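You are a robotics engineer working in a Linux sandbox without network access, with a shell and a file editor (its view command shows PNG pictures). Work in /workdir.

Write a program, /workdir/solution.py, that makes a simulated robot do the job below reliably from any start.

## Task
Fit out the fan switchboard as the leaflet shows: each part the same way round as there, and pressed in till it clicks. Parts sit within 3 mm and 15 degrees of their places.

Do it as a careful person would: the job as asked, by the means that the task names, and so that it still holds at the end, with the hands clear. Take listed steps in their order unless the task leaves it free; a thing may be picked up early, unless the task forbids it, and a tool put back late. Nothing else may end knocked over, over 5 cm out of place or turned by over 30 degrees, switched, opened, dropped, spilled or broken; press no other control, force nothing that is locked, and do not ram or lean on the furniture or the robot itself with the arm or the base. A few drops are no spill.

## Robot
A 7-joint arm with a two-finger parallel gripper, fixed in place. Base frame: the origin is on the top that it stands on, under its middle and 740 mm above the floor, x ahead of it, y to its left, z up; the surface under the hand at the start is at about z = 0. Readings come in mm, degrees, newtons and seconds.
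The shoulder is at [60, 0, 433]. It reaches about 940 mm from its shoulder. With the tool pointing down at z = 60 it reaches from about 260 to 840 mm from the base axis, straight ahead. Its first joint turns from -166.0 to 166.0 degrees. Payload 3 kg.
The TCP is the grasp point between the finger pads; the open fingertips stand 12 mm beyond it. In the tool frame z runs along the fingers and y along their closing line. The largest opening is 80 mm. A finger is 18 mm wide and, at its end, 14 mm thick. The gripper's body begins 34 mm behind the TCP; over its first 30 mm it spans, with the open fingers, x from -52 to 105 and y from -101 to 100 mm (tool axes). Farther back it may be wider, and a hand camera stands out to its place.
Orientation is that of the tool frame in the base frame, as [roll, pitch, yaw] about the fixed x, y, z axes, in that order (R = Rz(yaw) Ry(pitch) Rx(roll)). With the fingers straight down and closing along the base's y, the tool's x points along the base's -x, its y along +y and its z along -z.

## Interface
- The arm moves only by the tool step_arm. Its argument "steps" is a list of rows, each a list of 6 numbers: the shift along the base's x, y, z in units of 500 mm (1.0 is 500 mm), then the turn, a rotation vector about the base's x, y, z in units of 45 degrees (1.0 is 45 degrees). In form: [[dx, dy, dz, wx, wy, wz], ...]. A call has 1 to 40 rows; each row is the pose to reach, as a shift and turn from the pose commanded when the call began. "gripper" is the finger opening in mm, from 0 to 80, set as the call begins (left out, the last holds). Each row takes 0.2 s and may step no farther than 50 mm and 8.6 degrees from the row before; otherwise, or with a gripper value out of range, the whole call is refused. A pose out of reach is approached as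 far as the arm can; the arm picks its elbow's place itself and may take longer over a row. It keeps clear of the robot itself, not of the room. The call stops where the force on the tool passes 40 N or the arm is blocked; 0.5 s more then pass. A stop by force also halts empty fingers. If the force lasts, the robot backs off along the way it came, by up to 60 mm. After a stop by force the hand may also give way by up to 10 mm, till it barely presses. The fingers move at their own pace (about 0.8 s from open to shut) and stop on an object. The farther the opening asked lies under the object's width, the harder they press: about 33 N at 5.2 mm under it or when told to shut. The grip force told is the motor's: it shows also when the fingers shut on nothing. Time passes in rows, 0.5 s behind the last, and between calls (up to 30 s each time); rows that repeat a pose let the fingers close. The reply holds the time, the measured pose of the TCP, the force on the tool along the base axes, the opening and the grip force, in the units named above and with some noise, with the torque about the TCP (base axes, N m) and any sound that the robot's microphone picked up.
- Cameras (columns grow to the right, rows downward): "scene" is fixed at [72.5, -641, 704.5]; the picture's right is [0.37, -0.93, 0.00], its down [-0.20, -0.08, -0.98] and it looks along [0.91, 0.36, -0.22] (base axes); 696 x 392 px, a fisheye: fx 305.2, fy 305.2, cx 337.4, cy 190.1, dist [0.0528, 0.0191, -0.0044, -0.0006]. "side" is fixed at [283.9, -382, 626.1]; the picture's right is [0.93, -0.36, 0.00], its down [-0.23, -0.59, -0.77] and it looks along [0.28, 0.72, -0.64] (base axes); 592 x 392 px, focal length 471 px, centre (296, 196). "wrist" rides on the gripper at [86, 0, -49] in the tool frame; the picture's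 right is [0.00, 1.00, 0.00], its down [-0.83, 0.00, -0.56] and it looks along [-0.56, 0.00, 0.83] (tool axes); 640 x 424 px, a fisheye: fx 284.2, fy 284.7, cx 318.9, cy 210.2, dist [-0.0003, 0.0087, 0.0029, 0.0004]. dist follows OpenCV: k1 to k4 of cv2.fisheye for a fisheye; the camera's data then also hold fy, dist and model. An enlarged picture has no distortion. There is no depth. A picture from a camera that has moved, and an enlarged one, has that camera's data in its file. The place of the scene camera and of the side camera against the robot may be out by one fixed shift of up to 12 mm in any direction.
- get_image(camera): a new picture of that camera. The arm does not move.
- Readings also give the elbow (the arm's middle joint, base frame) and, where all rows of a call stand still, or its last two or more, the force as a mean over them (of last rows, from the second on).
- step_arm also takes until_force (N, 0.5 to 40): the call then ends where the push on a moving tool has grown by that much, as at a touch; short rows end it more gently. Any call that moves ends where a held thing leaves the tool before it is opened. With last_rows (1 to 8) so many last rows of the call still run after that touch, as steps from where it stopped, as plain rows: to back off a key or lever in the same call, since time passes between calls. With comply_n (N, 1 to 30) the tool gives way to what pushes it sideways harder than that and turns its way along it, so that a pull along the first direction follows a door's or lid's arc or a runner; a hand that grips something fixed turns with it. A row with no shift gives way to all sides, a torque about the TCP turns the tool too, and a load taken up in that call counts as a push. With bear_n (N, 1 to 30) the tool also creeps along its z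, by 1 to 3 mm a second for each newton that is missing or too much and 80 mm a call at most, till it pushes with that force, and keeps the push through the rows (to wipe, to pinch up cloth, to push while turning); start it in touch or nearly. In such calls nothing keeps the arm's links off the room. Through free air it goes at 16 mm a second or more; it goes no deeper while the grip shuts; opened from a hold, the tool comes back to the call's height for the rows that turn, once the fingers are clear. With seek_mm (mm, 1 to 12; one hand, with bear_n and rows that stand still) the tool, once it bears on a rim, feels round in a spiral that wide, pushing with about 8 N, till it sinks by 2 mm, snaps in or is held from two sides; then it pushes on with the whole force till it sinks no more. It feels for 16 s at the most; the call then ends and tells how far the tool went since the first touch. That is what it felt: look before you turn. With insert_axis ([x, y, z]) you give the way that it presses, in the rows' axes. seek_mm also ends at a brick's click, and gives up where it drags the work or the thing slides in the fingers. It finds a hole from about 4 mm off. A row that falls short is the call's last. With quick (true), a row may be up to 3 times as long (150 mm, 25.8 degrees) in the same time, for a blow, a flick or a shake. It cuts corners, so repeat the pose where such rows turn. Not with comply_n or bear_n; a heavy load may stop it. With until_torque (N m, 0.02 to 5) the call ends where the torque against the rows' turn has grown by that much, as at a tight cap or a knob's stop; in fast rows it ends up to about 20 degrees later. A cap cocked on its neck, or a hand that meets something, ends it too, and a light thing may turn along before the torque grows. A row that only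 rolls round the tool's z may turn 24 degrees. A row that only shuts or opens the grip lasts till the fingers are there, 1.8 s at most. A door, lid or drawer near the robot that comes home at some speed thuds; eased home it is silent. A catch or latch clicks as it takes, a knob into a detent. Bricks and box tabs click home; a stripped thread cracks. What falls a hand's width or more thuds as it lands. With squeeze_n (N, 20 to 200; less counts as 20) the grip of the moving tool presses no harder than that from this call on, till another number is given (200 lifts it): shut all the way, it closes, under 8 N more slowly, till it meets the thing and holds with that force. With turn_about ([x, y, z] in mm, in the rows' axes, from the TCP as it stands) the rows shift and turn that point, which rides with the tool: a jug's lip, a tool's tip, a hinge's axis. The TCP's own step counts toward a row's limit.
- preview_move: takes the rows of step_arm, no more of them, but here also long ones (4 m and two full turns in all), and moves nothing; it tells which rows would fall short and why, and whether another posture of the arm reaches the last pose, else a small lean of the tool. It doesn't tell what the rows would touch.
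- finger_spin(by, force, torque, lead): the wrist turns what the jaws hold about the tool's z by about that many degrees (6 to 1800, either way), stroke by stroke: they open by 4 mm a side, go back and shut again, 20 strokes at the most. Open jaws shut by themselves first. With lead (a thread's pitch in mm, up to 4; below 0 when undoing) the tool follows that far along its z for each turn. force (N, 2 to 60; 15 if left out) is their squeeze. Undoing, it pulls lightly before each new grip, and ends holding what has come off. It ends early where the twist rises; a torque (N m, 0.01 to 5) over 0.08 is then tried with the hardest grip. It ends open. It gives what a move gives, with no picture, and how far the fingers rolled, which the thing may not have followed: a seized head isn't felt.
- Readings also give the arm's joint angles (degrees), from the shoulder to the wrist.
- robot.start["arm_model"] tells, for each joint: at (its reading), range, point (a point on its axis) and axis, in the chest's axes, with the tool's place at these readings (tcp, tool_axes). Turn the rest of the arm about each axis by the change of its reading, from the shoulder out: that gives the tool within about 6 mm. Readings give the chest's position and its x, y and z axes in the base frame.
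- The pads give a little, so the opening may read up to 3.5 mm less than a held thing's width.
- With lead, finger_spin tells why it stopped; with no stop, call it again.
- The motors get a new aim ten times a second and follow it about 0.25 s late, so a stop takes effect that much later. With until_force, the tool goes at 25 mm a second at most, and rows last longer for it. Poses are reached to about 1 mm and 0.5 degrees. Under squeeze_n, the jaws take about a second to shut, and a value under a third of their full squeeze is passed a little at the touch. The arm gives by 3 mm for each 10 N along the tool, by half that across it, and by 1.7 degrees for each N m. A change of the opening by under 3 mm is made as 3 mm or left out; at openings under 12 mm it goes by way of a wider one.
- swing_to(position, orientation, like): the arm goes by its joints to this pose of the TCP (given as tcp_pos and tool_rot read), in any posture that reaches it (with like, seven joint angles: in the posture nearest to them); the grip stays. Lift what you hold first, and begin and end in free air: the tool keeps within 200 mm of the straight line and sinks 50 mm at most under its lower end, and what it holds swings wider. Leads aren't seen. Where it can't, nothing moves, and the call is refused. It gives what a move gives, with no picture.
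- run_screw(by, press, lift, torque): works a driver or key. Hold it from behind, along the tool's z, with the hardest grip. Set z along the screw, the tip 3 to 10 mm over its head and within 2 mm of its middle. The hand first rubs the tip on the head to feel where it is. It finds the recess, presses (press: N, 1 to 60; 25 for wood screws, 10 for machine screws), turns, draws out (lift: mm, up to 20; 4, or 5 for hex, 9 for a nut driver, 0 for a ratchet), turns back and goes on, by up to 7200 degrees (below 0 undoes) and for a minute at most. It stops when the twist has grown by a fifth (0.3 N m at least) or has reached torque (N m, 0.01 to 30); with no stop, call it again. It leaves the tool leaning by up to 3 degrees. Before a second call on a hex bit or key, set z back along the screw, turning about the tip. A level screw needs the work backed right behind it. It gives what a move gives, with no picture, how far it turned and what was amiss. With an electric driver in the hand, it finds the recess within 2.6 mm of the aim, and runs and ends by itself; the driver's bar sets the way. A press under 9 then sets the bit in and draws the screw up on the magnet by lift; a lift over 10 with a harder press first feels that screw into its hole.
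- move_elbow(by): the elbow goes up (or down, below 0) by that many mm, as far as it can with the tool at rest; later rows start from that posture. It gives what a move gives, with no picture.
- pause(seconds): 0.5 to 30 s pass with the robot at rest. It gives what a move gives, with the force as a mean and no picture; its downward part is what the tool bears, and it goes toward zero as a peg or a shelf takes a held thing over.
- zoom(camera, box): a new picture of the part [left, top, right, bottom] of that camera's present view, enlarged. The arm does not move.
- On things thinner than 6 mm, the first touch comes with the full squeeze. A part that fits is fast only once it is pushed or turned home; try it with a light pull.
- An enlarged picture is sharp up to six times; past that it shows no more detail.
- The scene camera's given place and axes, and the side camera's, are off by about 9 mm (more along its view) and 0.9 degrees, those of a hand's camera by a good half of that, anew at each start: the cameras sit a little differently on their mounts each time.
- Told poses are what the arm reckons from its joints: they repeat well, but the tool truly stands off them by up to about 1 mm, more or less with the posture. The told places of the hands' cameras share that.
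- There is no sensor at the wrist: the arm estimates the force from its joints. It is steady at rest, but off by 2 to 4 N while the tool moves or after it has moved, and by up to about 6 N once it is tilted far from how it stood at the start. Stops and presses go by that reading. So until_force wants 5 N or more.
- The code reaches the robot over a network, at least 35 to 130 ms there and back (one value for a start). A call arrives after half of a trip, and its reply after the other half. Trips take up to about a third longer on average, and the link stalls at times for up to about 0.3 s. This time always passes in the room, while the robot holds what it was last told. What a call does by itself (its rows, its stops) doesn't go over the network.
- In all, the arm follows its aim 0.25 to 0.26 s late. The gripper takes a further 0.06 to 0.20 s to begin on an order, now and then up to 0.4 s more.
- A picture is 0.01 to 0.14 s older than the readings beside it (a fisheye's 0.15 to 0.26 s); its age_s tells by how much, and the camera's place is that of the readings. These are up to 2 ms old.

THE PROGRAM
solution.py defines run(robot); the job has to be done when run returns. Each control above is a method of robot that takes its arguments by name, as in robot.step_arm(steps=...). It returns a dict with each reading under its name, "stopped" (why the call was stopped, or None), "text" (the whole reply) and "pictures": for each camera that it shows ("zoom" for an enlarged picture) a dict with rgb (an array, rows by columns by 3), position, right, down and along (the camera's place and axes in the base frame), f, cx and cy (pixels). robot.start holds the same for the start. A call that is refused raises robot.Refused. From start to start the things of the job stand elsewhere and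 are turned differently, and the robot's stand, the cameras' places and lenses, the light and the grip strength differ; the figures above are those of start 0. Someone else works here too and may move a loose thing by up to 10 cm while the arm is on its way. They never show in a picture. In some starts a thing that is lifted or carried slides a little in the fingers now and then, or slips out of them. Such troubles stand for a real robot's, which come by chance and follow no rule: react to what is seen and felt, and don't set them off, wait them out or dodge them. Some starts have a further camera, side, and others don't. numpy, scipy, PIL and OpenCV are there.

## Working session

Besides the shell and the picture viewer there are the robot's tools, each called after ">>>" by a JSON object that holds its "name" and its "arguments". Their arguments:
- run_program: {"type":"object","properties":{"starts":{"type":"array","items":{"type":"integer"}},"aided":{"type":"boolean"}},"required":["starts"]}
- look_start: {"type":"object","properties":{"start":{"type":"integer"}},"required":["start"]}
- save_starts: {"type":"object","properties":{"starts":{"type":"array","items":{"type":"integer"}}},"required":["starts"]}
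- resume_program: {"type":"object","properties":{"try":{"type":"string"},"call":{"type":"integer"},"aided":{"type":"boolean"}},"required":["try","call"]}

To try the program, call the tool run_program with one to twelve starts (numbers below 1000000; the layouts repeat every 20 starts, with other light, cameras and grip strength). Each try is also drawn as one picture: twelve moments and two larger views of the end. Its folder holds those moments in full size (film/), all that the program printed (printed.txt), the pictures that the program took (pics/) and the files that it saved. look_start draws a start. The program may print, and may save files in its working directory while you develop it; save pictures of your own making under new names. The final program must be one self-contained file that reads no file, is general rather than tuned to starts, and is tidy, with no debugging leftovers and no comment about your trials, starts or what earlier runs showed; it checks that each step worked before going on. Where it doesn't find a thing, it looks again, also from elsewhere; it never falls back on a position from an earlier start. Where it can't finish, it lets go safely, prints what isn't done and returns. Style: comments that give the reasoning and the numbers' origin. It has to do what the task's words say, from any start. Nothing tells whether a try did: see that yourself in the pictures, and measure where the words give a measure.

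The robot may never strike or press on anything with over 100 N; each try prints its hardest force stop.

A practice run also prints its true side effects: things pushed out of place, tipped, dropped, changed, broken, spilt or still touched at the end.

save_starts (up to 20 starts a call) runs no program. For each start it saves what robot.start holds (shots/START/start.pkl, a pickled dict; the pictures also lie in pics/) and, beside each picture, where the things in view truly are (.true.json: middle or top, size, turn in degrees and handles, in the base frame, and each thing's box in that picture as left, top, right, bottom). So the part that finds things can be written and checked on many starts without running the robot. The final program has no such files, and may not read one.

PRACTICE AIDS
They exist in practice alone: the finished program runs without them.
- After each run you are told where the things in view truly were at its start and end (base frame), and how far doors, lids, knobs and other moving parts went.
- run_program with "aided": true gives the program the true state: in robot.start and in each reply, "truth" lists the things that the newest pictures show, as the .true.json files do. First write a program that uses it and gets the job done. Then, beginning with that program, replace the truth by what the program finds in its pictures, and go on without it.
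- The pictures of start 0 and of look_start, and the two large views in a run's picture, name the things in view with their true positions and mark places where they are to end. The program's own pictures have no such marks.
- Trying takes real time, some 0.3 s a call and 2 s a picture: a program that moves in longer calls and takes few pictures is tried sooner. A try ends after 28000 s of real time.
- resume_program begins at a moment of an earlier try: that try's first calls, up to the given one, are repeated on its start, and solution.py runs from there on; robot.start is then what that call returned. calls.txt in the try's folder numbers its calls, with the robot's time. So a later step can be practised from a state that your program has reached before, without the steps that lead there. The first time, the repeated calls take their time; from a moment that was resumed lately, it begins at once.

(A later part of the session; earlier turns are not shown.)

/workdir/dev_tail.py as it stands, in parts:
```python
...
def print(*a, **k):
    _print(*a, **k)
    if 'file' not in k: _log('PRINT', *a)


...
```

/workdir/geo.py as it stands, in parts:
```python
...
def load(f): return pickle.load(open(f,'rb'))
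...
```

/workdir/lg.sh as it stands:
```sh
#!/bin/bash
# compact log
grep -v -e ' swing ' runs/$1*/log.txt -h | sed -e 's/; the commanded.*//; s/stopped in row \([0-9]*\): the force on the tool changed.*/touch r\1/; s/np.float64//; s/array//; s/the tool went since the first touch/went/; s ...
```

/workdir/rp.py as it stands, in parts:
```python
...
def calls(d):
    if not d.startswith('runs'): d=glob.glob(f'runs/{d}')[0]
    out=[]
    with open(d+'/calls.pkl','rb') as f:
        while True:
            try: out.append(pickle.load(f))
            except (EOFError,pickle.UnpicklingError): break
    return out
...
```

>>> {"name": "run_program", "arguments": {"starts": [80,82,83,84,85,86,87,88,90,91,93,98]}}

```text
start 80: the program ran to its end; ended at 1128 s after 607 calls; force stops 0; side effects: none; picture: runs/022_start80/film.png
truly, at the start (base frame, mm): white switch module middle [760.0, 284.0, 11.0], turned 22.0 degrees; white switch module middle [659.0, 405.0, 11.0], turned 156.0 degrees; white switch module middle [649.0, 39.0, 11.0], turned -114.0 degrees; white switch module middle [732.0, 375.0, 11.0], turned -154.0 degrees; red indicator module middle [446.0, 306.0, 11.0], turned -159.0 degrees; ivory fuse holder middle [816.0, 334.0, 11.0], turned 32.0 degrees; cream fan regulator middle [413.0, -14.0, 20.0], turned -43.0 degrees; grey dimmer module middle [728.0, 116.0, 11.0], turned 25.0 degrees; white socket module middle [392.0, 219.0, 15.0], turned 48.0 degrees; green fuse carrier middle [564.0, 355.0, 8.0], turned 138.0 degrees; blue regulator knob middle [275.0, 173.0, 8.0], turned 148.0 degrees; black dimmer knob middle [391.0, 45.0, 8.0], turned 174.0 degrees
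truly, at the end (base frame, mm): white switch module middle [590.0, 139.0, 42.0], turned -135.0 degrees; white switch module middle [611.0, 160.0, 42.0], turned -134.0 degrees; white switch module middle [632.0, 181.0, 42.0], turned -134.0 degrees; white switch module middle [569.0, 117.0, 42.0], turned -135.0 degrees; red indicator module middle [547.0, 96.0, 41.0], turned -135.0 degrees; ivory fuse holder middle [526.0, 75.0, 39.0], turned -134.0 degrees; cream fan regulator middle [572.0, 224.0, 44.0], turned -135.0 degrees; grey dimmer module middle [528.0, 179.0, 44.0], turned 46.0 degrees; white socket module middle [483.0, 134.0, 39.0], turned -135.0 degrees; green fuse carrier middle [527.0, 75.0, 57.0], turned 45.0 degrees; blue regulator knob middle [572.0, 224.0, 63.0], turned -138.0 degrees; black dimmer knob middle [528.0, 179.0, 63.0], turned -170.0 degrees; fan switchboard middle [553.0, 153.0, 23.0], turned -135.0 degrees
All parts are fitted.
calls 607 cpu 82

start 82: the program ran to its end; ended at 1408 s after 786 calls; force stops 0; side effects: none; picture: runs/022_start82/film.png
truly, at the start (base frame, mm): white switch module middle [723.0, 189.0, 11.0], turned -72.0 degrees; white switch module middle [802.0, 325.0, 11.0], turned -152.0 degrees; white switch module middle [510.0, 350.0, 11.0], turned 82.0 degrees; white switch module middle [398.0, 321.0, 11.0], turned -132.0 degrees; red indicator module middle [361.0, 241.0, 11.0], turned 121.0 degrees; ivory fuse holder middle [629.0, 339.0, 11.0], turned -68.0 degrees; cream fan regulator middle [286.0, 120.0, 20.0], turned -92.0 degrees; grey dimmer module middle [285.0, -79.0, 11.0], turned 64.0 degrees; white socket module middle [313.0, 30.0, 15.0], turned 144.0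 degrees; green fuse carrier middle [455.0, 429.0, 8.0], turned 107.0 degrees; blue regulator knob middle [212.0, 75.0, 8.0], turned 36.0 degrees; black dimmer knob middle [421.0, -25.0, 8.0], turned 16.0 degrees; leaflet middle [592.0, -75.0, 133.0], turned -130.0 degrees; fan switchboard middle [483.0, 153.0, 23.0], turned -135.0 degrees
truly, at the end (base frame, mm): white switch module middle [518.0, 139.0, 42.0], turned -135.0 degrees; white switch module middle [497.0, 117.0, 42.0], turned -134.0 degrees; white switch module middle [539.0, 160.0, 42.0], turned -134.0 degrees; white switch module middle [561.0, 181.0, 42.0], turned -135.0 degrees; red indicator module middle [476.0, 96.0, 41.0], turned -135.0 degrees; ivory fuse holder middle [455.0, 75.0, 39.0], turned -134.0 degrees; cream fan regulator middle [501.0, 223.0, 44.0], turned -135.0 degrees; grey dimmer module middle [457.0, 178.0, 44.0], turned -135.0 degrees; white socket module middle [412.0, 134.0, 39.0], turned -135.0 degrees; green fuse carrier middle [455.0, 75.0, 57.0], turned 45.0 degrees; blue regulator knob middle [501.0, 223.0, 63.0], turned -135.0 degrees; black dimmer knob middle [457.0, 178.0, 63.0], turned 168.0 degrees; fan switchboard middle [482.0, 153.0, 23.0], turned -135.0 degrees; leaflet middle [592.0, -75.0, 133.0], turned -130.0 degrees
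Step 1: the white switch is not in the fingers as planned.
Step 1: the arm stopped in row 8: the held thing left the tool.
Step 2: the arm stopped in row 13: the held thing left the tool.
Step 6: the arm stopped in row 9: the held thing left the tool.
Step 11: the arm stopped in row 7: the held thing left the tool.
All parts are fitted.
calls 786 cpu 116

start 83: the program ran to its end; ended at 1187 s after 658 calls; force stops 0; side effects: none; picture: runs/022_start83/film.png
truly, at the start (base frame, mm): white switch module middle [363.0, 641.0, 11.0], turned 94.0 degrees; white switch module middle [50.0, 580.0, 11.0], turned -164.0 degrees; white switch module middle [375.0, 696.0, 11.0], turned -87.0 degrees; white switch module middle [238.0, 728.0, 11.0], turned 144.0 degrees; red indicator module middle [487.0, 710.0, 11.0], turned 26.0 degrees; ivory fuse holder middle [271.0, 611.0, 11.0], turned 31.0 degrees; cream fan regulator middle [410.0, 311.0, 20.0], turned -18.0 degrees; grey dimmer module middle [137.0, 391.0, 11.0], turned -24.0 degrees; white socket module middle [327.0, 269.0, 15.0], turned -120.0 degrees; green fuse carrier middle [158.0, 794.0, 8.0], turned 34.0 degrees; blue regulator knob middle [153.0, 257.0, 8.0], turned 77.0 degrees; black dimmer knob middle [176.0, 91.0, 8.0], turned -70.0 degrees; fan switchboard middle [283.0, 450.0, 23.0], turned -90.0 degrees
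truly, at the end (base frame, mm): white switch module middle [318.0, 494.0, 42.0], turned -90.0 degrees; white switch module middle [318.0, 524.0, 42.0], turned -90.0 degrees; white switch module middle [318.0, 434.0, 42.0], turned -90.0 degrees; white switch module middle [318.0, 464.0, 42.0], turned -89.0 degrees; red indicator module middle [318.0, 404.0, 41.0], turned -89.0 degrees; ivory fuse holder middle [318.0, 374.0, 39.0], turned -90.0 degrees; cream fan regulator middle [246.0, 512.0, 44.0], turned -90.0 degrees; grey dimmer module middle [246.0, 449.0, 44.0], turned 91.0 degrees; white socket module middle [246.0, 386.0, 39.0], turned -90.0 degrees; green fuse carrier middle [318.0, 374.0, 57.0], turned -89.0 degrees; blue regulator knob middle [246.0, 512.0, 63.0], turned -91.0 degrees; black dimmer knob middle [246.0, 449.0, 63.0], turned -159.0 degrees; fan switchboard middle [282.0, 449.0, 23.0], turned -90.0 degrees; leaflet middle [567.0, 397.0, 133.0], turned -94.0 degrees
All parts are fitted.
calls 658 cpu 99

start 84: the program ran to its end; ended at 1138 s after 647 calls; force stops 0; side effects: none; picture: runs/022_start84/film.png
truly, at the start (base frame, mm): white switch module middle [451.0, -72.0, 11.0], turned 46.0 degrees; white switch module middle [27.0, -199.0, 11.0], turned -127.0 degrees; white switch module middle [425.0, -367.0, 11.0], turned 168.0 degrees; white switch module middle [276.0, -91.0, 11.0], turned 99.0 degrees; red indicator module middle [381.0, -179.0, 11.0], turned -145.0 degrees; ivory fuse holder middle [295.0, -10.0, 11.0], turned -108.0 degrees; cream fan regulator middle [138.0, -665.0, 20.0], turned 69.0 degrees; grey dimmer module middle [456.0, -667.0, 11.0], turned 102.0 degrees; white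 socket module middle [370.0, -525.0, 15.0], turned 119.0 degrees; green fuse carrier middle [95.0, -383.0, 8.0], turned 29.0 degrees; blue regulator knob middle [252.0, -652.0, 8.0], turned -8.0 degrees; black dimmer knob middle [202.0, -553.0, 8.0], turned 68.0 degrees; fan switchboard middle [283.0, -350.0, 23.0], turned -90.0 degrees
truly, at the end (base frame, mm): white switch module middle [320.0, -365.0, 42.0], turned -90.0 degrees; white switch module middle [320.0, -275.0, 42.0], turned -90.0 degrees; white switch module middle [320.0, -335.0, 42.0], turned -90.0 degrees; white switch module middle [320.0, -305.0, 42.0], turned -91.0 degrees; red indicator module middle [320.0, -395.0, 41.0], turned -90.0 degrees; ivory fuse holder middle [320.0, -425.0, 39.0], turned -90.0 degrees; cream fan regulator middle [248.0, -287.0, 44.0], turned -90.0 degrees; grey dimmer module middle [248.0, -350.0, 44.0], turned -90.0 degrees; white socket module middle [248.0, -413.0, 39.0], turned -90.0 degrees; green fuse carrier middle [320.0, -425.0, 57.0], turned 91.0 degrees; blue regulator knob middle [248.0, -287.0, 63.0], turned -90.0 degrees; black dimmer knob middle [248.0, -350.0, 63.0], turned 65.0 degrees; fan switchboard middle [284.0, -350.0, 23.0], turned -90.0 degrees; leaflet middle [570.0, -340.0, 133.0], turned -91.0 degrees
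Step 3: the arm stopped in row 12: the arm was blocked.
All parts are fitted.
calls 647 cpu 104

start 85: the program ran to its end; ended at 1391 s after 797 calls; force stops 0; side effects: none; picture: runs/022_start85/film.png
truly, at the start (base frame, mm): white switch module middle [755.0, 381.0, 11.0], turned -102.0 degrees; white switch module middle [674.0, 145.0, 11.0], turned -154.0 degrees; white switch module middle [409.0, 346.0, 11.0], turned 93.0 degrees; white switch module middle [535.0, 5.0, 11.0], turned 123.0 degrees; red indicator module middle [490.0, 367.0, 11.0], turned 155.0 degrees; ivory fuse holder middle [627.0, 272.0, 11.0], turned 86.0 degrees; cream fan regulator middle [293.0, -41.0, 20.0], turned 53.0 degrees; grey dimmer module middle [234.0, 195.0, 11.0], turned 93.0 degrees; white socket module middle [185.0, 38.0, 15.0], turned -87.0 degrees; green fuse carrier middle [382.0, 263.0, 8.0], turned -35.0 degrees; blue regulator knob middle [281.0, 88.0, 8.0], turned 5.0 degrees; black dimmer knob middle [219.0, -86.0, 8.0], turned 83.0 degrees; leaflet middle [694.0, -58.0, 133.0], turned -135.0 degrees; fan switchboard middle [483.0, 153.0, 23.0], turned -135.0 degrees
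truly, at the end (base frame, mm): white switch module middle [497.0, 117.0, 42.0], turned -135.0 degrees; white switch module middle [518.0, 138.0, 42.0], turned -135.0 degrees; white switch module middle [539.0, 159.0, 42.0], turned -135.0 degrees; white switch module middle [560.0, 181.0, 42.0], turned -135.0 degrees; red indicator module middle [475.0, 96.0, 42.0], turned -135.0 degrees; ivory fuse holder middle [454.0, 75.0, 39.0], turned -135.0 degrees; cream fan regulator middle [501.0, 223.0, 44.0], turned -135.0 degrees; grey dimmer module middle [456.0, 179.0, 44.0], turned 46.0 degrees; white socket module middle [412.0, 134.0, 39.0], turned -135.0 degrees; green fuse carrier middle [454.0, 75.0, 57.0], turned 45.0 degrees; blue regulator knob middle [501.0, 223.0, 63.0], turned -136.0 degrees; black dimmer knob middle [456.0, 179.0, 63.0], turned -52.0 degrees; fan switchboard middle [482.0, 153.0, 23.0], turned -135.0 degrees; leaflet middle [694.0, -58.0, 133.0], turned -135.0 degrees
Step 2: the arm stopped in row 4: the held thing left the tool.
Step 4: the arm stopped in row 10: the held thing left the tool.
Step 10: the arm stopped in row 1: the held thing left the tool.
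All parts are fitted.
calls 797 cpu 125

start 86: the program ran to its end; ended at 1138 s after 650 calls; force stops 0; side effects: none; picture: runs/022_start86/film.png
truly, at the start (base frame, mm): white switch module middle [700.0, 118.0, 11.0], turned 106.0 degrees; white switch module middle [469.0, 279.0, 11.0], turned 63.0 degrees; white switch module middle [501.0, 357.0, 11.0], turned -44.0 degrees; white switch module middle [674.0, 253.0, 11.0], turned 114.0 degrees; red indicator module middle [538.0, 423.0, 11.0], turned 0.0 degrees; ivory fuse holder middle [605.0, 340.0, 11.0], turned -138.0 degrees; cream fan regulator middle [299.0, 178.0, 20.0], turned -72.0 degrees; grey dimmer module middle [517.0, -69.0, 11.0], turned 133.0 degrees; white socket module middle [586.0, 11.0, 15.0], turned 48.0 degrees; green fuse carrier middle [750.0, 181.0, 8.0], turned 103.0 degrees; blue regulator knob middle [345.0, 51.0, 8.0], turned 158.0 degrees; black dimmer knob middle [346.0, -10.0, 8.0], turned -135.0 degrees; fan switchboard middle [518.0, 118.0, 23.0], turned -135.0 degrees
truly, at the end (base frame, mm): white switch module middle [554.0, 103.0, 42.0], turned -135.0 degrees; white switch module middle [596.0, 146.0, 42.0], turned -134.0 degrees; white switch module middle [575.0, 125.0, 42.0], turned -135.0 degrees; white switch module middle [533.0, 82.0, 42.0], turned -135.0 degrees; red indicator module middle [512.0, 61.0, 41.0], turned -135.0 degrees; ivory fuse holder middle [491.0, 39.0, 39.0], turned 45.0 degrees; cream fan regulator middle [536.0, 188.0, 44.0], turned -135.0 degrees; grey dimmer module middle [492.0, 143.0, 44.0], turned 45.0 degrees; white socket module middle [448.0, 98.0, 39.0], turned -135.0 degrees;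 green fuse carrier middle [491.0, 39.0, 57.0], turned 45.0 degrees; blue regulator knob middle [536.0, 188.0, 63.0], turned -135.0 degrees; black dimmer knob middle [492.0, 143.0, 63.0], turned 120.0 degrees; fan switchboard middle [518.0, 118.0, 23.0], turned -135.0 degrees; leaflet middle [692.0, -113.0, 133.0], turned -132.0 degrees
Step 4: the fingers did not close on the white switch as planned.
All parts are fitted.
calls 650 cpu 95

start 87: the program ran to its end; ended at 1218 s after 669 calls; force stops 0; side effects: none; picture: runs/022_start87/film.png
truly, at the start (base frame, mm): white switch module middle [717.0, 198.0, 11.0], turned -178.0 degrees; white switch module middle [353.0, 388.0, 11.0], turned -166.0 degrees; white switch module middle [822.0, 365.0, 11.0], turned -78.0 degrees; white switch module middle [516.0, 382.0, 11.0], turned 43.0 degrees; red indicator module middle [338.0, 266.0, 11.0], turned -104.0 degrees; ivory fuse holder middle [688.0, 357.0, 11.0], turned 78.0 degrees; cream fan regulator middle [505.0, -9.0, 20.0], turned 107.0 degrees; grey dimmer module middle [293.0, -19.0, 11.0], turned 141.0 degrees; white socket module middle [412.0, 43.0, 15.0], turned 125.0 degrees; green fuse carrier middle [492.0, 455.0, 8.0], turned 151.0 degrees; blue regulator knob middle [284.0, 145.0, 8.0], turned 87.0 degrees; black dimmer knob middle [211.0, 189.0, 8.0], turned 94.0 degrees; leaflet middle [736.0, -17.0, 133.0], turned -136.0 degrees; red scrap tray middle [168.0, -119.0, 12.0], turned -135.0 degrees
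truly, at the end (base frame, mm): white switch module middle [554.0, 174.0, 42.0], turned -135.0 degrees; white switch module middle [596.0, 216.0, 42.0], turned -135.0 degrees; white switch module middle [533.0, 152.0, 42.0], turned -134.0 degrees; white switch module middle [575.0, 195.0, 42.0], turned -135.0 degrees; red indicator module middle [512.0, 131.0, 41.0], turned 45.0 degrees; ivory fuse holder middle [490.0, 110.0, 39.0], turned 45.0 degrees; cream fan regulator middle [537.0, 258.0, 44.0], turned -135.0 degrees; grey dimmer module middle [492.0, 214.0, 44.0], turned 45.0 degrees; white socket module middle [448.0, 169.0, 39.0], turned -135.0 degrees; green fuse carrier middle [491.0, 110.0, 57.0], turned -135.0 degrees; blue regulator knob middle [537.0, 258.0, 63.0], turned -134.0 degrees; black dimmer knob middle [492.0, 214.0, 63.0], turned -104.0 degrees; fan switchboard middle [518.0, 188.0, 23.0], turned -135.0 degrees; leaflet middle [736.0, -17.0, 133.0], turned -136.0 degrees
Step 6: the fingers did not close on the ivory fuse holder as planned.
All parts are fitted.
calls 669 cpu 96

start 88: the program ran to its end; ended at 1255 s after 709 calls; force stops 0; side effects: none; picture: runs/022_start88/film.png
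truly, at the start (base frame, mm): white switch module middle [660.0, -230.0, 11.0], turned 5.0 degrees; white switch module middle [426.0, -155.0, 11.0], turned 57.0 degrees; white switch module middle [244.0, -171.0, 11.0], turned -108.0 degrees; white switch module middle [502.0, -439.0, 11.0], turned -55.0 degrees; red indicator module middle [692.0, -386.0, 11.0], turned 76.0 degrees; ivory fuse holder middle [534.0, -359.0, 11.0], turned 34.0 degrees; cream fan regulator middle [8.0, -225.0, 20.0], turned 8.0 degrees; grey dimmer module middle [393.0, -432.0, 11.0], turned 33.0 degrees; white socket module middle [137.0, -366.0, 15.0], turned 154.0 degrees; green fuse carrier middle [646.0, -295.0, 8.0], turned -78.0 degrees; blue regulator knob middle [34.0, -428.0, 8.0], turned -19.0 degrees; black dimmer knob middle [62.0, -265.0, 8.0], turned 104.0 degrees; fan switchboard middle [350.0, -283.0, 23.0], turned 180.0 degrees
truly, at the end (base frame, mm): white switch module middle [334.0, -320.0, 42.0], turned 180.0 degrees; white switch module middle [394.0, -320.0, 42.0], turned -179.0 degrees; white switch module middle [424.0, -320.0, 42.0], turned -180.0 degrees; white switch module middle [364.0, -320.0, 42.0], turned 180.0 degrees; red indicator module middle [304.0, -319.0, 41.0], turned 180.0 degrees; ivory fuse holder middle [274.0, -319.0, 39.0], turned 1.0 degrees; cream fan regulator middle [412.0, -248.0, 44.0], turned -180.0 degrees; grey dimmer module middle [349.0, -247.0, 44.0], turned 0.0 degrees; white socket module middle [286.0, -247.0, 39.0], turned 180.0 degrees; green fuse carrier middle [274.0, -319.0, 57.0], turned 1.0 degrees; blue regulator knob middle [412.0, -248.0, 63.0], turned -179.0 degrees; black dimmer knob middle [349.0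, -247.0, 63.0], turned -167.0 degrees; fan switchboard middle [349.0, -284.0, 23.0], turned 180.0 degrees; leaflet middle [350.0, -582.0, 133.0], turned 180.0 degrees
All parts are fitted.
calls 709 cpu 106

start 90: the program ran to its end; ended at 1256 s after 729 calls; force stops 0; side effects: none; picture: runs/022_start90/film.png
truly, at the start (base frame, mm): white switch module middle [577.0, 179.0, 11.0], turned 21.0 degrees; white switch module middle [318.0, 87.0, 11.0], turned 106.0 degrees; white switch module middle [597.0, 384.0, 11.0], turned 103.0 degrees; white switch module middle [786.0, 316.0, 11.0], turned 170.0 degrees; red indicator module middle [408.0, 241.0, 11.0], turned 79.0 degrees; ivory fuse holder middle [342.0, 281.0, 11.0], turned 154.0 degrees; cream fan regulator middle [255.0, 133.0, 20.0], turned -123.0 degrees; grey dimmer module middle [310.0, -96.0, 11.0], turned -146.0 degrees; white socket module middle [549.0, -61.0, 15.0], turned -62.0 degrees; green fuse carrier middle [634.0, 81.0, 8.0], turned 159.0 degrees; blue regulator knob middle [261.0, -281.0, 8.0], turned 34.0 degrees; black dimmer knob middle [342.0, -179.0, 8.0], turned -3.0 degrees; fan switchboard middle [448.0, 47.0, 23.0], turned -135.0 degrees; leaflet middle [650.0, -168.0, 133.0], turned -135.0 degrees
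truly, at the end (base frame, mm): white switch module middle [526.0, 76.0, 42.0], turned -135.0 degrees; white switch module middle [505.0, 55.0, 42.0], turned -135.0 degrees; white switch module middle [484.0, 33.0, 42.0], turned -135.0 degrees; white switch module middle [463.0, 12.0, 42.0], turned -135.0 degrees; red indicator module middle [441.0, -9.0, 41.0], turned -135.0 degrees; ivory fuse holder middle [420.0, -30.0, 39.0], turned 45.0 degrees; cream fan regulator middle [467.0, 118.0, 44.0], turned -135.0 degrees; grey dimmer module middle [422.0, 74.0, 44.0], turned -135.0 degrees; white socket module middle [378.0, 29.0, 39.0], turned -135.0 degrees; green fuse carrier middle [420.0, -30.0, 58.0], turned 45.0 degrees; blue regulator knob middle [467.0, 118.0, 63.0], turned -136.0 degrees; black dimmer knob middle [422.0, 74.0, 63.0], turned 132.0 degrees; fan switchboard middle [448.0, 48.0, 23.0], turned -135.0 degrees; leaflet middle [650.0, -168.0, 133.0], turned -135.0 degrees
Step 1: the arm stopped in row 9: the held thing left the tool.
All parts are fitted.
calls 729 cpu 104

start 91: the program ran to its end; ended at 1433 s after 794 calls; force stops 0; side effects: none; picture: runs/022_start91/film.png
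truly, at the start (base frame, mm): white switch module middle [619.0, 353.0, 11.0], turned -139.0 degrees; white switch module middle [370.0, 268.0, 11.0], turned 65.0 degrees; white switch module middle [759.0, 445.0, 11.0], turned -107.0 degrees; white switch module middle [430.0, 415.0, 11.0], turned 36.0 degrees; red indicator module middle [663.0, 238.0, 11.0], turned -139.0 degrees; ivory fuse holder middle [659.0, 449.0, 11.0], turned -114.0 degrees; cream fan regulator middle [394.0, -70.0, 20.0], turned -137.0 degrees; grey dimmer module middle [530.0, 30.0, 12.0], turned 121.0 degrees; white socket module middle [269.0, -156.0, 15.0], turned -169.0 degrees; green fuse carrier middle [741.0, 322.0, 8.0], turned -95.0 degrees; blue regulator knob middle [212.0, -16.0, 8.0], turned -118.0 degrees; black dimmer knob middle [401.0, 10.0, 8.0], turned -24.0 degrees; fan switchboard middle [483.0, 153.0, 23.0], turned -135.0 degrees
truly, at the end (base frame, mm): white switch module middle [519.0, 140.0, 42.0], turned -135.0 degrees; white switch module middle [561.0, 182.0, 42.0], turned -135.0 degrees; white switch module middle [497.0, 118.0, 42.0], turned -135.0 degrees; white switch module middle [540.0, 161.0, 42.0], turned -135.0 degrees; red indicator module middle [476.0, 97.0, 41.0], turned 45.0 degrees; ivory fuse holder middle [455.0, 76.0, 39.0], turned -135.0 degrees; cream fan regulator middle [502.0, 224.0, 44.0], turned -135.0 degrees; grey dimmer module middle [457.0, 180.0, 44.0], turned -135.0 degrees; white socket module middle [413.0, 135.0, 39.0], turned -135.0 degrees; green fuse carrier middle [455.0, 76.0, 57.0], turned 45.0 degrees; blue regulator knob middle [502.0, 224.0, 63.0], turned -135.0 degrees; black dimmer knob middle [457.0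, 180.0, 63.0], turned -40.0 degrees; fan switchboard middle [483.0, 154.0, 23.0], turned -135.0 degrees; leaflet middle [610.0, -104.0, 133.0], turned -136.0 degrees
Step 1: the arm stopped in row 16: the held thing left the tool.
Step 4: the arm stopped in row 11: the held thing left the tool.
Step 8: the arm stopped in row 3: the held thing left the tool.
Step 8: the cream fan regulator is not where it was.
All parts are fitted.
calls 794 cpu 140

start 93: the program ran to its end; ended at 1570 s after 896 calls; force stops 0; side effects: none; picture: runs/022_start93/film.png
truly, at the start (base frame, mm): white switch module middle [376.0, 313.0, 11.0], turned -173.0 degrees; white switch module middle [776.0, 221.0, 11.0], turned -175.0 degrees; white switch module middle [604.0, -1.0, 11.0], turned -157.0 degrees; white switch module middle [583.0, 268.0, 11.0], turned -40.0 degrees; red indicator module middle [713.0, 136.0, 11.0], turned 24.0 degrees; ivory fuse holder middle [844.0, 107.0, 11.0], turned -49.0 degrees; cream fan regulator middle [542.0, -82.0, 20.0], turned -146.0 degrees; grey dimmer module middle [380.0, -128.0, 11.0], turned 111.0 degrees; white socket module middle [669.0, 56.0, 15.0], turned -72.0 degrees; green fuse carrier middle [479.0, 262.0, 8.0], turned 93.0 degrees; blue regulator knob middle [223.0, -38.0, 8.0], turned 59.0 degrees; black dimmer knob middle [442.0, -149.0, 8.0], turned 139.0 degrees; fan switchboard middle [483.0, 83.0, 23.0], turned -135.0 degrees; leaflet middle [694.0, -129.0, 133.0], turned -135.0 degrees
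truly, at the end (base frame, mm): white switch module middle [561.0, 109.0, 42.0], turned -135.0 degrees; white switch module middle [498.0, 45.0, 42.0], turned -135.0 degrees; white switch module middle [540.0, 88.0, 42.0], turned -135.0 degrees; white switch module middle [519.0, 67.0, 42.0], turned -135.0 degrees; red indicator module middle [477.0, 24.0, 41.0], turned -134.0 degrees; ivory fuse holder middle [455.0, 3.0, 39.0], turned 45.0 degrees; cream fan regulator middle [502.0, 152.0, 44.0], turned -135.0 degrees; grey dimmer module middle [457.0, 107.0, 44.0], turned 46.0 degrees; white socket module middle [413.0, 62.0, 39.0], turned -135.0 degrees; green fuse carrier middle [456.0, 3.0, 57.0], turned -135.0 degrees; blue regulator knob middle [502.0, 152.0, 63.0], turned -136.0 degrees; black dimmer knob middle [457.0, 107.0, 63.0], turned -146.0 degrees; fan switchboard middle [483.0, 82.0, 23.0], turned -135.0 degrees; leaflet middle [694.0, -129.0, 133.0], turned -135.0 degrees
Step 1: the arm stopped in row 14: the held thing left the tool.
Step 1: the arm stopped in row 20: the held thing left the tool.
Step 3: the arm stopped in row 6: the held thing left the tool.
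Step 5: the arm stopped in row 15: the held thing left the tool.
Step 7: the arm stopped in row 9: the held thing left the tool.
Step 10: the arm stopped in row 10: the held thing left the tool.
Step 10: the arm stopped in row 23: the held thing left the tool.
Step 10: the arm stopped in row 2: the held thing left the tool.
All parts are fitted.
calls 896 cpu 149

start 98: the program ran to its end; ended at 1411 s after 810 calls; force stops 0; side effects: none; picture: runs/022_start98/film.png
truly, at the start (base frame, mm): white switch module middle [429.0, -422.0, 11.0], turned -95.0 degrees; white switch module middle [412.0, -166.0, 11.0], turned 74.0 degrees; white switch module middle [577.0, -115.0, 11.0], turned 29.0 degrees; white switch module middle [659.0, -271.0, 11.0], turned -148.0 degrees; red indicator module middle [621.0, -480.0, 11.0], turned 179.0 degrees; ivory fuse holder middle [531.0, -366.0, 11.0], turned -97.0 degrees; cream fan regulator middle [175.0, -258.0, 20.0], turned -6.0 degrees; grey dimmer module middle [26.0, -216.0, 11.0], turned 48.0 degrees; white socket module middle [65.0, -464.0, 15.0], turned -127.0 degrees; green fuse carrier middle [547.0, -185.0, 8.0], turned -146.0 degrees; blue regulator knob middle [113.0, -330.0, 8.0], turned 132.0 degrees; black dimmer knob middle [221.0, -97.0, 8.0], turned -148.0 degrees; fan switchboard middle [350.0, -283.0, 23.0], turned 180.0 degrees
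truly, at the end (base frame, mm): white switch module middle [365.0, -319.0, 42.0], turned -179.0 degrees; white switch module middle [425.0, -319.0, 42.0], turned -179.0 degrees; white switch module middle [395.0, -319.0, 42.0], turned 180.0 degrees; white switch module middle [335.0, -320.0, 42.0], turned -180.0 degrees; red indicator module middle [305.0, -320.0, 41.0], turned -180.0 degrees; ivory fuse holder middle [275.0, -320.0, 39.0], turned -179.0 degrees; cream fan regulator middle [412.0, -247.0, 44.0], turned -180.0 degrees; grey dimmer module middle [349.0, -247.0, 44.0], turned 1.0 degrees; white socket module middle [286.0, -248.0, 39.0], turned -180.0 degrees; green fuse carrier middle [275.0, -320.0, 57.0], turned 180.0 degrees; blue regulator knob middle [412.0, -247.0, 63.0], turned 179.0 degrees; black dimmer knob middle [349.0, -247.0, 63.0], turned 31.0 degrees; fan switchboard middle [349.0, -283.0, 23.0], turned -180.0 degrees; leaflet middle [337.0, -577.0, 133.0], turned -179.0 degrees
Step 3: the fingers met something on the way down.
Step 7: the arm stopped in row 9: the held thing left the tool.
All parts are fitted.
calls 810 cpu 165
```

```bash
cd /workdir; ./lg.sh 022_start84 220 | grep -B5 -A6 'blocked' | grep -v PRINT | head -16; ./lg.sh 022_start85 200 | awk '/step 4 /{p=1} /step 5 /{p=0} p' | tail -8; grep -c NOCLICK runs/022*/log.txt | tr '\n' ' '; ./lg.sh 022_start98 200 | grep -B4 -A3 'met something' | grep -v PRINT; python - <<'E'
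import pickle,glob
for d in sorted(glob.glob('runs/022_*')):
    k=0;n=-1
    with open(d+'/calls.pkl','rb') as f:
        while True:
            try: name,kw,r=pickle.load(f); n+=1
            except EOFError: break
            if isinstance(r,dict) and any(w in r['text'] for w in('leant','thud','blocked')):
                k+=1
                if k<3: print(d[5:],n,r['text'][:900])
E
```

```text
== 148 t269 step 2 white switch [461.7 -59.7 9. ] up0.12 y137
 confirm 152 [ 0.1 -0.7 -0.3] [-0.4 0.4 -0.2] [0.99, 0.85, 0.99]
 take 156 [-10. 390. 15. 0. 0. 34.] w 36.7 reads 34.8 cost 1.2
 put 168 [ -3. 398. 61. 0. 0. -121.]
== 168 t304 step 2 white switch [439.2 -18.9 9.1] up0.12 y-62
 call 172 t 312.1 {'gripper': (59.0)} [462.0, -7.9, 61.4] F [0.3, 1.1, 0.5] w 58.8 stopped in row 12: the arm was blocked
 SETBACK 172 in travel the arm stopped in row 12: the arm was blocked
 scan 181 [462. -8.] + [] - []
== 181 t324 step 2 white switch [ 407.8 -363.3 9.1] up0.12 y-103
 confirm 187 [-0.5 0.1 0.2] [ 0.3 -0.1 0. ] [0.95, 0.31, 0.29]
 take 191 [-45. 524. 15. 3. -4. -32.] w 45.0 reads 45.1 cost 0.0
 put 199 [-87. 516. 60. -2. -4. 29.]
== 199 t358 step 2 white switch [ 98.5 -494.9 9.1] up0.12 y154
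 take 420 [ 44. 568. 34. 0. 0. -180.] w 45.0 reads 44.1 cost 0.0
 seat [ 0.6 0.6 -0.1] [ 0. -0. 0.] [0.93]
 line_up 430 in hand [-0.1 -0.2 -0.2] [ 0.2 1.7 -0.2] [0.89, 0.98] home [-0.6 1.1 44.8] [-0. -1.9 0. ]
 call 432 t 753.1 {'until_force': 8} [476.4, 97.1, 64.5] F [-0.6, -0.1, 1.0] w 44.1 touch r7
 call 434 t 761.5 {'bear_n': 30, 'seek_mm': 3} [476.9, 95.1, 60.8] F [1.0, 1.4, -5.8] w 44.1 went: [0.6, -1.8, -3.6]|heard: snap|sank
 press 435 True [ 1. -2.1 -1.8] [-1.3 -0.2 0.1] F [0.9, 1.8, -6.8]
 seat [-1. -1. 0.] [0. 0. 0.] [0.94]
 verify 438 [-0. -0.1 0.8] [ 0.5 0.3 -0.3] [0.94, 0.83] clicked
runs/022_start80/log.txt:0 runs/022_start82/log.txt:0 runs/022_start83/log.txt:0 runs/022_start84/log.txt:0 runs/022_start85/log.txt:0 runs/022_start86/log.txt:0 runs/022_start87/log.txt:0 runs/022_start88/log.txt:0 runs/022_start90/log.txt:0 runs/022_start91/log.txt:0 runs/022_start93/log.txt:0 runs/022_start98/log.txt:0  verify 178 [-0. 0.1 0.1] [ 0.2 -0.1 -0.5] [0.95, 0.93] clicked
== 178 t317 step 2 white switch [ 428. -438.9 9.1] up0.12 y-5
 confirm 184 [-0.4 -0.7 0.7] [-0.4 -0. 0.1] [0.91, 0.77, 0.92]
 call 186 t 335.1 {'until_force': 8} [430.3, -414.0, 35.8] F [-0.1, -0.4, 1.1] w 58.8 touch r8
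 SETBACK 187 in take the fingers met something on the way down
 fallen 196 grey dimmer 120 None
 scan 196 [ 430. -414.] + ['white switch [ 373. -430. 11.] up0.1'] - ['white switch']
== 196 t346 step 2 white switch [ 372.1 -445. 9.2] up0.12 y-2
022_start84 172 clock: 312.1
tcp_pos: [462.0, -7.9, 61.4]
tool_rot: [174.9, -41.8, -144.8]
wrist_force: [0.3, 1.1, 0.5]
torque: [0.04, -0.08, 0.14]
width: 58.8
finger_force: 0.1
joint angles: [34.8, 46.5, -27.3, 121.9, 7.7, 56.4, -32.0]
elbow: [311.1, 129.1, 597.1]
joints allow a turn about the tool's z of: [180.0, -220.0]
the upper arm leant on something, up to 31 N
chest position: [-0.0, -0.0, 433.0]
chest axes: [[1.0, 0.0, 0.0], [0.0, 1.0, 0.0], [0.0, 0.0, 1.0]]
hardest press of base, trunk or arm so far: 31 N
stops so far: 1
stopped in row 12: the arm was blocked; the commanded pose is now the measured one
```

```bash
cd /workdir && ls && wc -l src/*.py && cat src/s4_arm.py
```

```text
base.py
build.sh
dev_tail.py
drops.txt
e1.py
e10.py
e11.py
e12.py
e13.py
e2.py
e3.py
e4.py
e5.py
e6.py
e7.py
e8.py
e9.py
ed.py
fitlib.py
geo.py
kin.py
lay.py
lg.sh
m.py
o1.txt
o2.txt
old
p1.py
p2.py
p3.py
p4.py
p5.py
p6.py
pics
plan_a.txt
plan_b.txt
rp.py
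runs
shapes_fit.py
sheet.py
shots
sm.py
solution.py
src
src_015
src_017
src_020
src_021
src_022
start0
t1.py
t2.py
t2a.txt
t2b.txt
t_board.py
t_col.py
t_hand.py
t_marks.py
t_plan.py
t_route.py
t_scan.py
t_sh.py
tr.py
tr_a.txt
tr_b.txt
v
views.pkl
zchk.py
  175 src/s1_geometry.py
  135 src/s2_models.py
  462 src/s3_vision.py
  213 src/s4_arm.py
  329 src/s5_bench.py
  192 src/s6_plan.py
  427 src/s7_job.py
 1933 total
# ---------------------------------------------------------------- the arm
# Link lengths and joint ranges are those of robot.start["arm_model"], the ranges less 2 degrees.

SHOULDER = np.array([60.0, 0, 433])
UPPER_ARM, FOREARM, ELBOW_JOG, WRIST_JOG, HAND_LENGTH = 316, 384, 82.5, 88, 207
JOINT_RANGES = np.array([(-164, 164), (-99, 99), (-164, 164), (6, 174), (-164, 164), (-33, 179), (-209, 119)])
STRAIGHT_DOWN = pose(turn=180 * Y)
GIVE = 0.3  # mm for each newton along the tool
TOUCH = 8   # the force reading is off by up to 6 N, so only this much is surely a touch


def polar(tool):
    """A tool pose as the arm sees it: bearing, reach, height, lean (two numbers) and roll.

    Roll is 0 with the camera toward the robot and runs with the last joint, so it is cut where
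    that joint's range has its gap. Blending these numbers never winds the wrist into its stop.
    """
    offset = tool[:3, 3] - SHOULDER
    axes = pose(turn=-bearing(offset) * Z) @ tool
    lean = tipping(-Z, axes[:3, 2])
    x = (pose(turn=-lean) @ axes)[:3, 0]
    roll = wrap(np.degrees(np.arctan2(x[1], -x[0])) + 45) - 45
    return np.array([bearing(offset), norm(offset[:2]), tool[2, 3], lean[0], lean[1], roll])


def from_polar(numbers):
    around, reach, height, lean_x, lean_y, roll = numbers
    return (pose((*SHOULDER[:2], 0), around * Z) @ pose((reach, 0, height), (lean_x, lean_y, 0))
            @ STRAIGHT_DOWN @ pose(turn=roll * Z))


def swung(v, axis, angle):
    cos, sin = np.cos(angle)[..., None], np.sin(angle)[..., None]
    return v * cos + np.cross(axis, v) * sin + axis * dot(axis, v)[..., None] * (1 - cos)


def angle_about(a, b, axis):
    return np.arctan2(dot(np.cross(a, b), axis), dot(a, b))


def postures(tools):
    """For each tool pose: the easiest joint angles, their strain (inf: out of reach) and points from wrist to elbow.

    With the last joint set, the other six follow in closed form. Strain grows as the elbow leaves
    the upright plane, the forearm twists or a joint nears its stop; the robot's own choice of
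    posture follows the unstrained ones.
    """
    rolls = np.array([polar(tool)[5] for tool in tools])
    q7 = np.radians(rolls[:, None] + np.repeat(np.arange(-90, 91, 2.5), 2))
    branch = np.resize([1, -1], q7.shape[1])
    x, y, z, tcp = (tools[:, None, :3, k] for k in range(4))
    jog = y * np.sin(q7)[..., None] - x * np.cos(q7)[..., None]
    wrist = tcp - HAND_LENGTH * z - WRIST_JOG * jog
    span, line = norm(wrist - SHOULDER), unit(wrist - SHOULDER)
    upper, fore = np.hypot(UPPER_ARM, ELBOW_JOG), np.hypot(FOREARM, ELBOW_JOG)
    upper_skew, fore_skew = np.arctan2(ELBOW_JOG, UPPER_ARM), np.arctan2(ELBOW_JOG, FOREARM)
    with np.errstate(invalid='ignore', divide='ignore'):
        q4 = np.arccos((span ** 2 - upper ** 2 - fore ** 2) / (2 * upper * fore)) + upper_skew + fore_skew
        splay = np.arccos((span ** 2 + fore ** 2 - upper ** 2) / (2 * span * fore)) + fore_skew
        ahead, aside = dot(z, line), dot(jog, line)
        q6 = np.arctan2(aside, ahead) + branch * np.arccos(np.cos(splay) / np.hypot(ahead, aside))
        q6 = (q6 + np.pi / 2) % (2 * np.pi) - np.pi / 2
        fore_axis = z * np.cos(q6)[..., None] + jog * np.sin(q6)[..., None]
        elbow_axis = unit(np.cross(line, fore_axis))
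        upper_axis = swung(fore_axis, elbow_axis, -q4)
        sign = np.sign(dot(np.cross(Z, upper_axis), elbow_axis))
        q1 = np.arctan2(sign * upper_axis[..., 1], sign * upper_axis[..., 0])
        q2 = sign * np.arccos(upper_axis[..., 2].clip(-1, 1))
        q3 = angle_about(heading(np.degrees(q1) + 90), elbow_axis, upper_axis)
        q5 = angle_about(elbow_axis, np.cross(jog, z), fore_axis)
        joints = np.degrees(np.stack([q1, q2, q3, q4, q5, q6, q7], -1))
        margin = np.minimum(joints - JOINT_RANGES[:, 0], JOINT_RANGES[:, 1] - joints)
        strain = (joints[..., 2] / 40) ** 2 + (joints[..., 4] / 70) ** 2 + ((15 - margin).clip(0) ** 2).sum(-1) / 100
        strain = np.where((margin.min(-1) > 0) & (strain < 6), strain, np.inf)
    best = np.arange(len(tools)), strain.argmin(1)
    wrist, jog, fore_axis = wrist[best], jog[best], np.nan_to_num(fore_axis[best])
    bulge = 60 * np.cross(jog, z[:, 0])  # the forearm holds the wrist from one side
    flange = wrist + WRIST_JOG * jog
    # While the hand rolls, the robot may swing the wrist round it by up to 60 degrees from this posture.
    links = ([flange + swung(wrist + bulge - flange, z[:, 0], np.radians(swing)) for swing in range(-60, 61, 30)]
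             + [flange, wrist + bulge - 120 * fore_axis]
             + [wrist - way * fore_axis for way in (0, 90, 180, 270, FOREARM)])
    return joints[best], strain[best], np.stack(links, 1)


def between(start, goal, step, turn=7.0):
    """Poses on the straight way to the goal, at most `step` mm and `turn` degrees apart."""
    shift, rotation = difference(start, goal)
    count = int(max(norm(shift) / step, norm(rotation) / turn)) + 1
    return [frame(start[:3, 3] + shift * s, pose(turn=rotation * s)[:3, :3] @ start[:3, :3])
            for s in np.arange(1, count + 1) / count]


class Arm:
    """The robot's controls, in terms of poses."""

    def __init__(self, robot):
        self.robot, self.reading = robot, robot.start
        self.lens = robot.start['pictures']['wrist']
        self.camera = inverse(self.tool) @ camera_pose(self.lens)
        self.mount = np.eye(4)
        self.clicked = False  # set when the microphone hears a part snap home

    @property
    def tool(self):
        axes = Rotation.from_euler('xyz', self.reading['tool_rot'], degrees=True).as_matrix()
        return frame(self.reading['tcp_pos'], axes)

    @property
    def opening(self):
        return self.reading['width']

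    def rows(self, poses):
        tool, rows, last = self.tool, [], np.zeros(3)
        for T in poses:
            shift, turn = difference(tool, T)
            # Past half a turn the rotation vector must grow on rather than flip.
            last = min(turn, turn - 360 * unit(turn), key=lambda option: norm(option - last))
            rows.append(np.r_[shift / 500, last / 45].round(6).tolist())
        return rows

    def call(self, control, **arguments):
        try:
            return getattr(self.robot, control)(**arguments)
        except self.robot.Refused as refusal:
            raise Setback(f'{control} was refused: {refusal}') from refusal

    def step(self, poses, **options):
        self.reading = self.call('step_arm', steps=self.rows(poses), **options)
        self.clicked |= 'snap' in self.reading['text']
        return self.reading['stopped']

    def wait(self, rows=2, **options):
        return self.step([self.tool] * rows, **options)

    def move(self, waypoints, step=35, **options):
        """Go through the waypoints and come to rest, so that a picture may follow."""
        poses = [self.tool]
        for waypoint in waypoints:
            poses += between(poses[-1], waypoint, step)
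        poses = poses[1:] + poses[-1:]
        while poses:
            # A call takes 40 rows, and its rotation vectors must stay well under half a turn.
            count = 1 + len(list(itertools.takewhile(lambda T: norm(difference(self.tool, T)[1]) < 110, poses[:39])))
            stopped = self.step(poses[:count], **options)
            if stopped:
                raise (Slip if 'left the tool' in stopped else Setback)('the arm ' + stopped.split(';')[0])
            poses = poses[count:]
        shift, turn = difference(self.tool, waypoints[-1])
        if norm(shift) > 15 or norm(turn) > 4:
            raise Setback('the arm fell short of its goal')

    def feel(self, goal):
        """Creep straight to the goal, but stop at a touch and ease off. Gives the way that was left."""
        if not self.step([*between(self.tool, goal, 5), goal], until_force=TOUCH):
            return 0.0
        left = norm(difference(self.tool, goal)[0])
        self.ease()
        return left

    def ease(self):
        """Rise by as much as the arm has given way, so that it no longer presses down."""
        self.step([raised(self.tool, GIVE * max(0, self.reading['wrist_force'][2]))] * 2)

    def unwind(self):
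        """As the wrist rolls, the elbow drifts aside; swing it back to the posture that the plans assume."""
        drift = abs(postures(self.tool[None])[0][0] - self.reading['joint angles']).max()
        if not drift > 20:
            return
        # By the arm's model the tool sags by up to drift^2 / 85 mm on the way.
        above = raised(self.tool, min(drift ** 2 / 85, 60))
        joints, strain, _ = postures(above[None])
        if strain[0] < 1.5:
            self.step(between(self.tool, above, 35))
            with contextlib.suppress(self.robot.Refused):
                self.reading = self.robot.swing_to(
                    position=self.reading['tcp_pos'], orientation=self.reading['tool_rot'], like=joints[0].tolist())

    def follow(self, route, goal, then, **options):
        """Follow a route and sink to the goal, leg by leg, while the robot expects to get there and on to `then`."""
        legs = np.array_split(route, 1 + int(abs(polar(route[-1]) - polar(route[0]))[[0, 3, 4, 5]].sum() / 150))
        for leg in legs:
            if not self.reaches([*leg, goal, *then] if leg is legs[-1] else leg):
                return False
            # The repeated pose lets the lagging arm reach the corner instead of cutting it.
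            self.move([leg[0], *leg], **options)
            self.unwind()
        self.move([goal])
        return True

    def reaches(self, waypoints):
        """Whether the robot itself expects to follow these waypoints from where it stands."""
        spaced = waypoints[::-1][::len(waypoints) // 40 + 1][::-1]
        try:
            return 'fall short' not in self.robot.preview_move(steps=self.rows(spaced))['text']
        except self.robot.Refused:
            return False

    def look(self, spot=None, radius=None):
        """The wrist camera's whole picture, or an enlarged one of what lies within `radius` of the spot."""
        if spot is None:
            picture = self.call('get_image', camera='wrist')['pictures']['wrist']
        else:
            local = apply(inverse(self.tool @ self.mount @ self.camera), spot)
            size = np.array(self.lens['rgb'].shape[1::-1])
            half = int(np.clip(self.lens['f'] * radius / norm(local), 40, 190))
            middle = pixels(self.lens, local).clip(half, size - half).astype(int)
            box = [*(middle - half).tolist(), *(middle + half).tolist()]
            picture = self.call('zoom', camera='wrist', box=box)['pictures']['zoom']
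        # The camera's told place stands a millimetre or two off the tool's; all is measured from the tool.
        return View({**picture, 'position': apply(self.tool, self.camera[:3, 3])}, self.tool, self.opening, self.mount)
```

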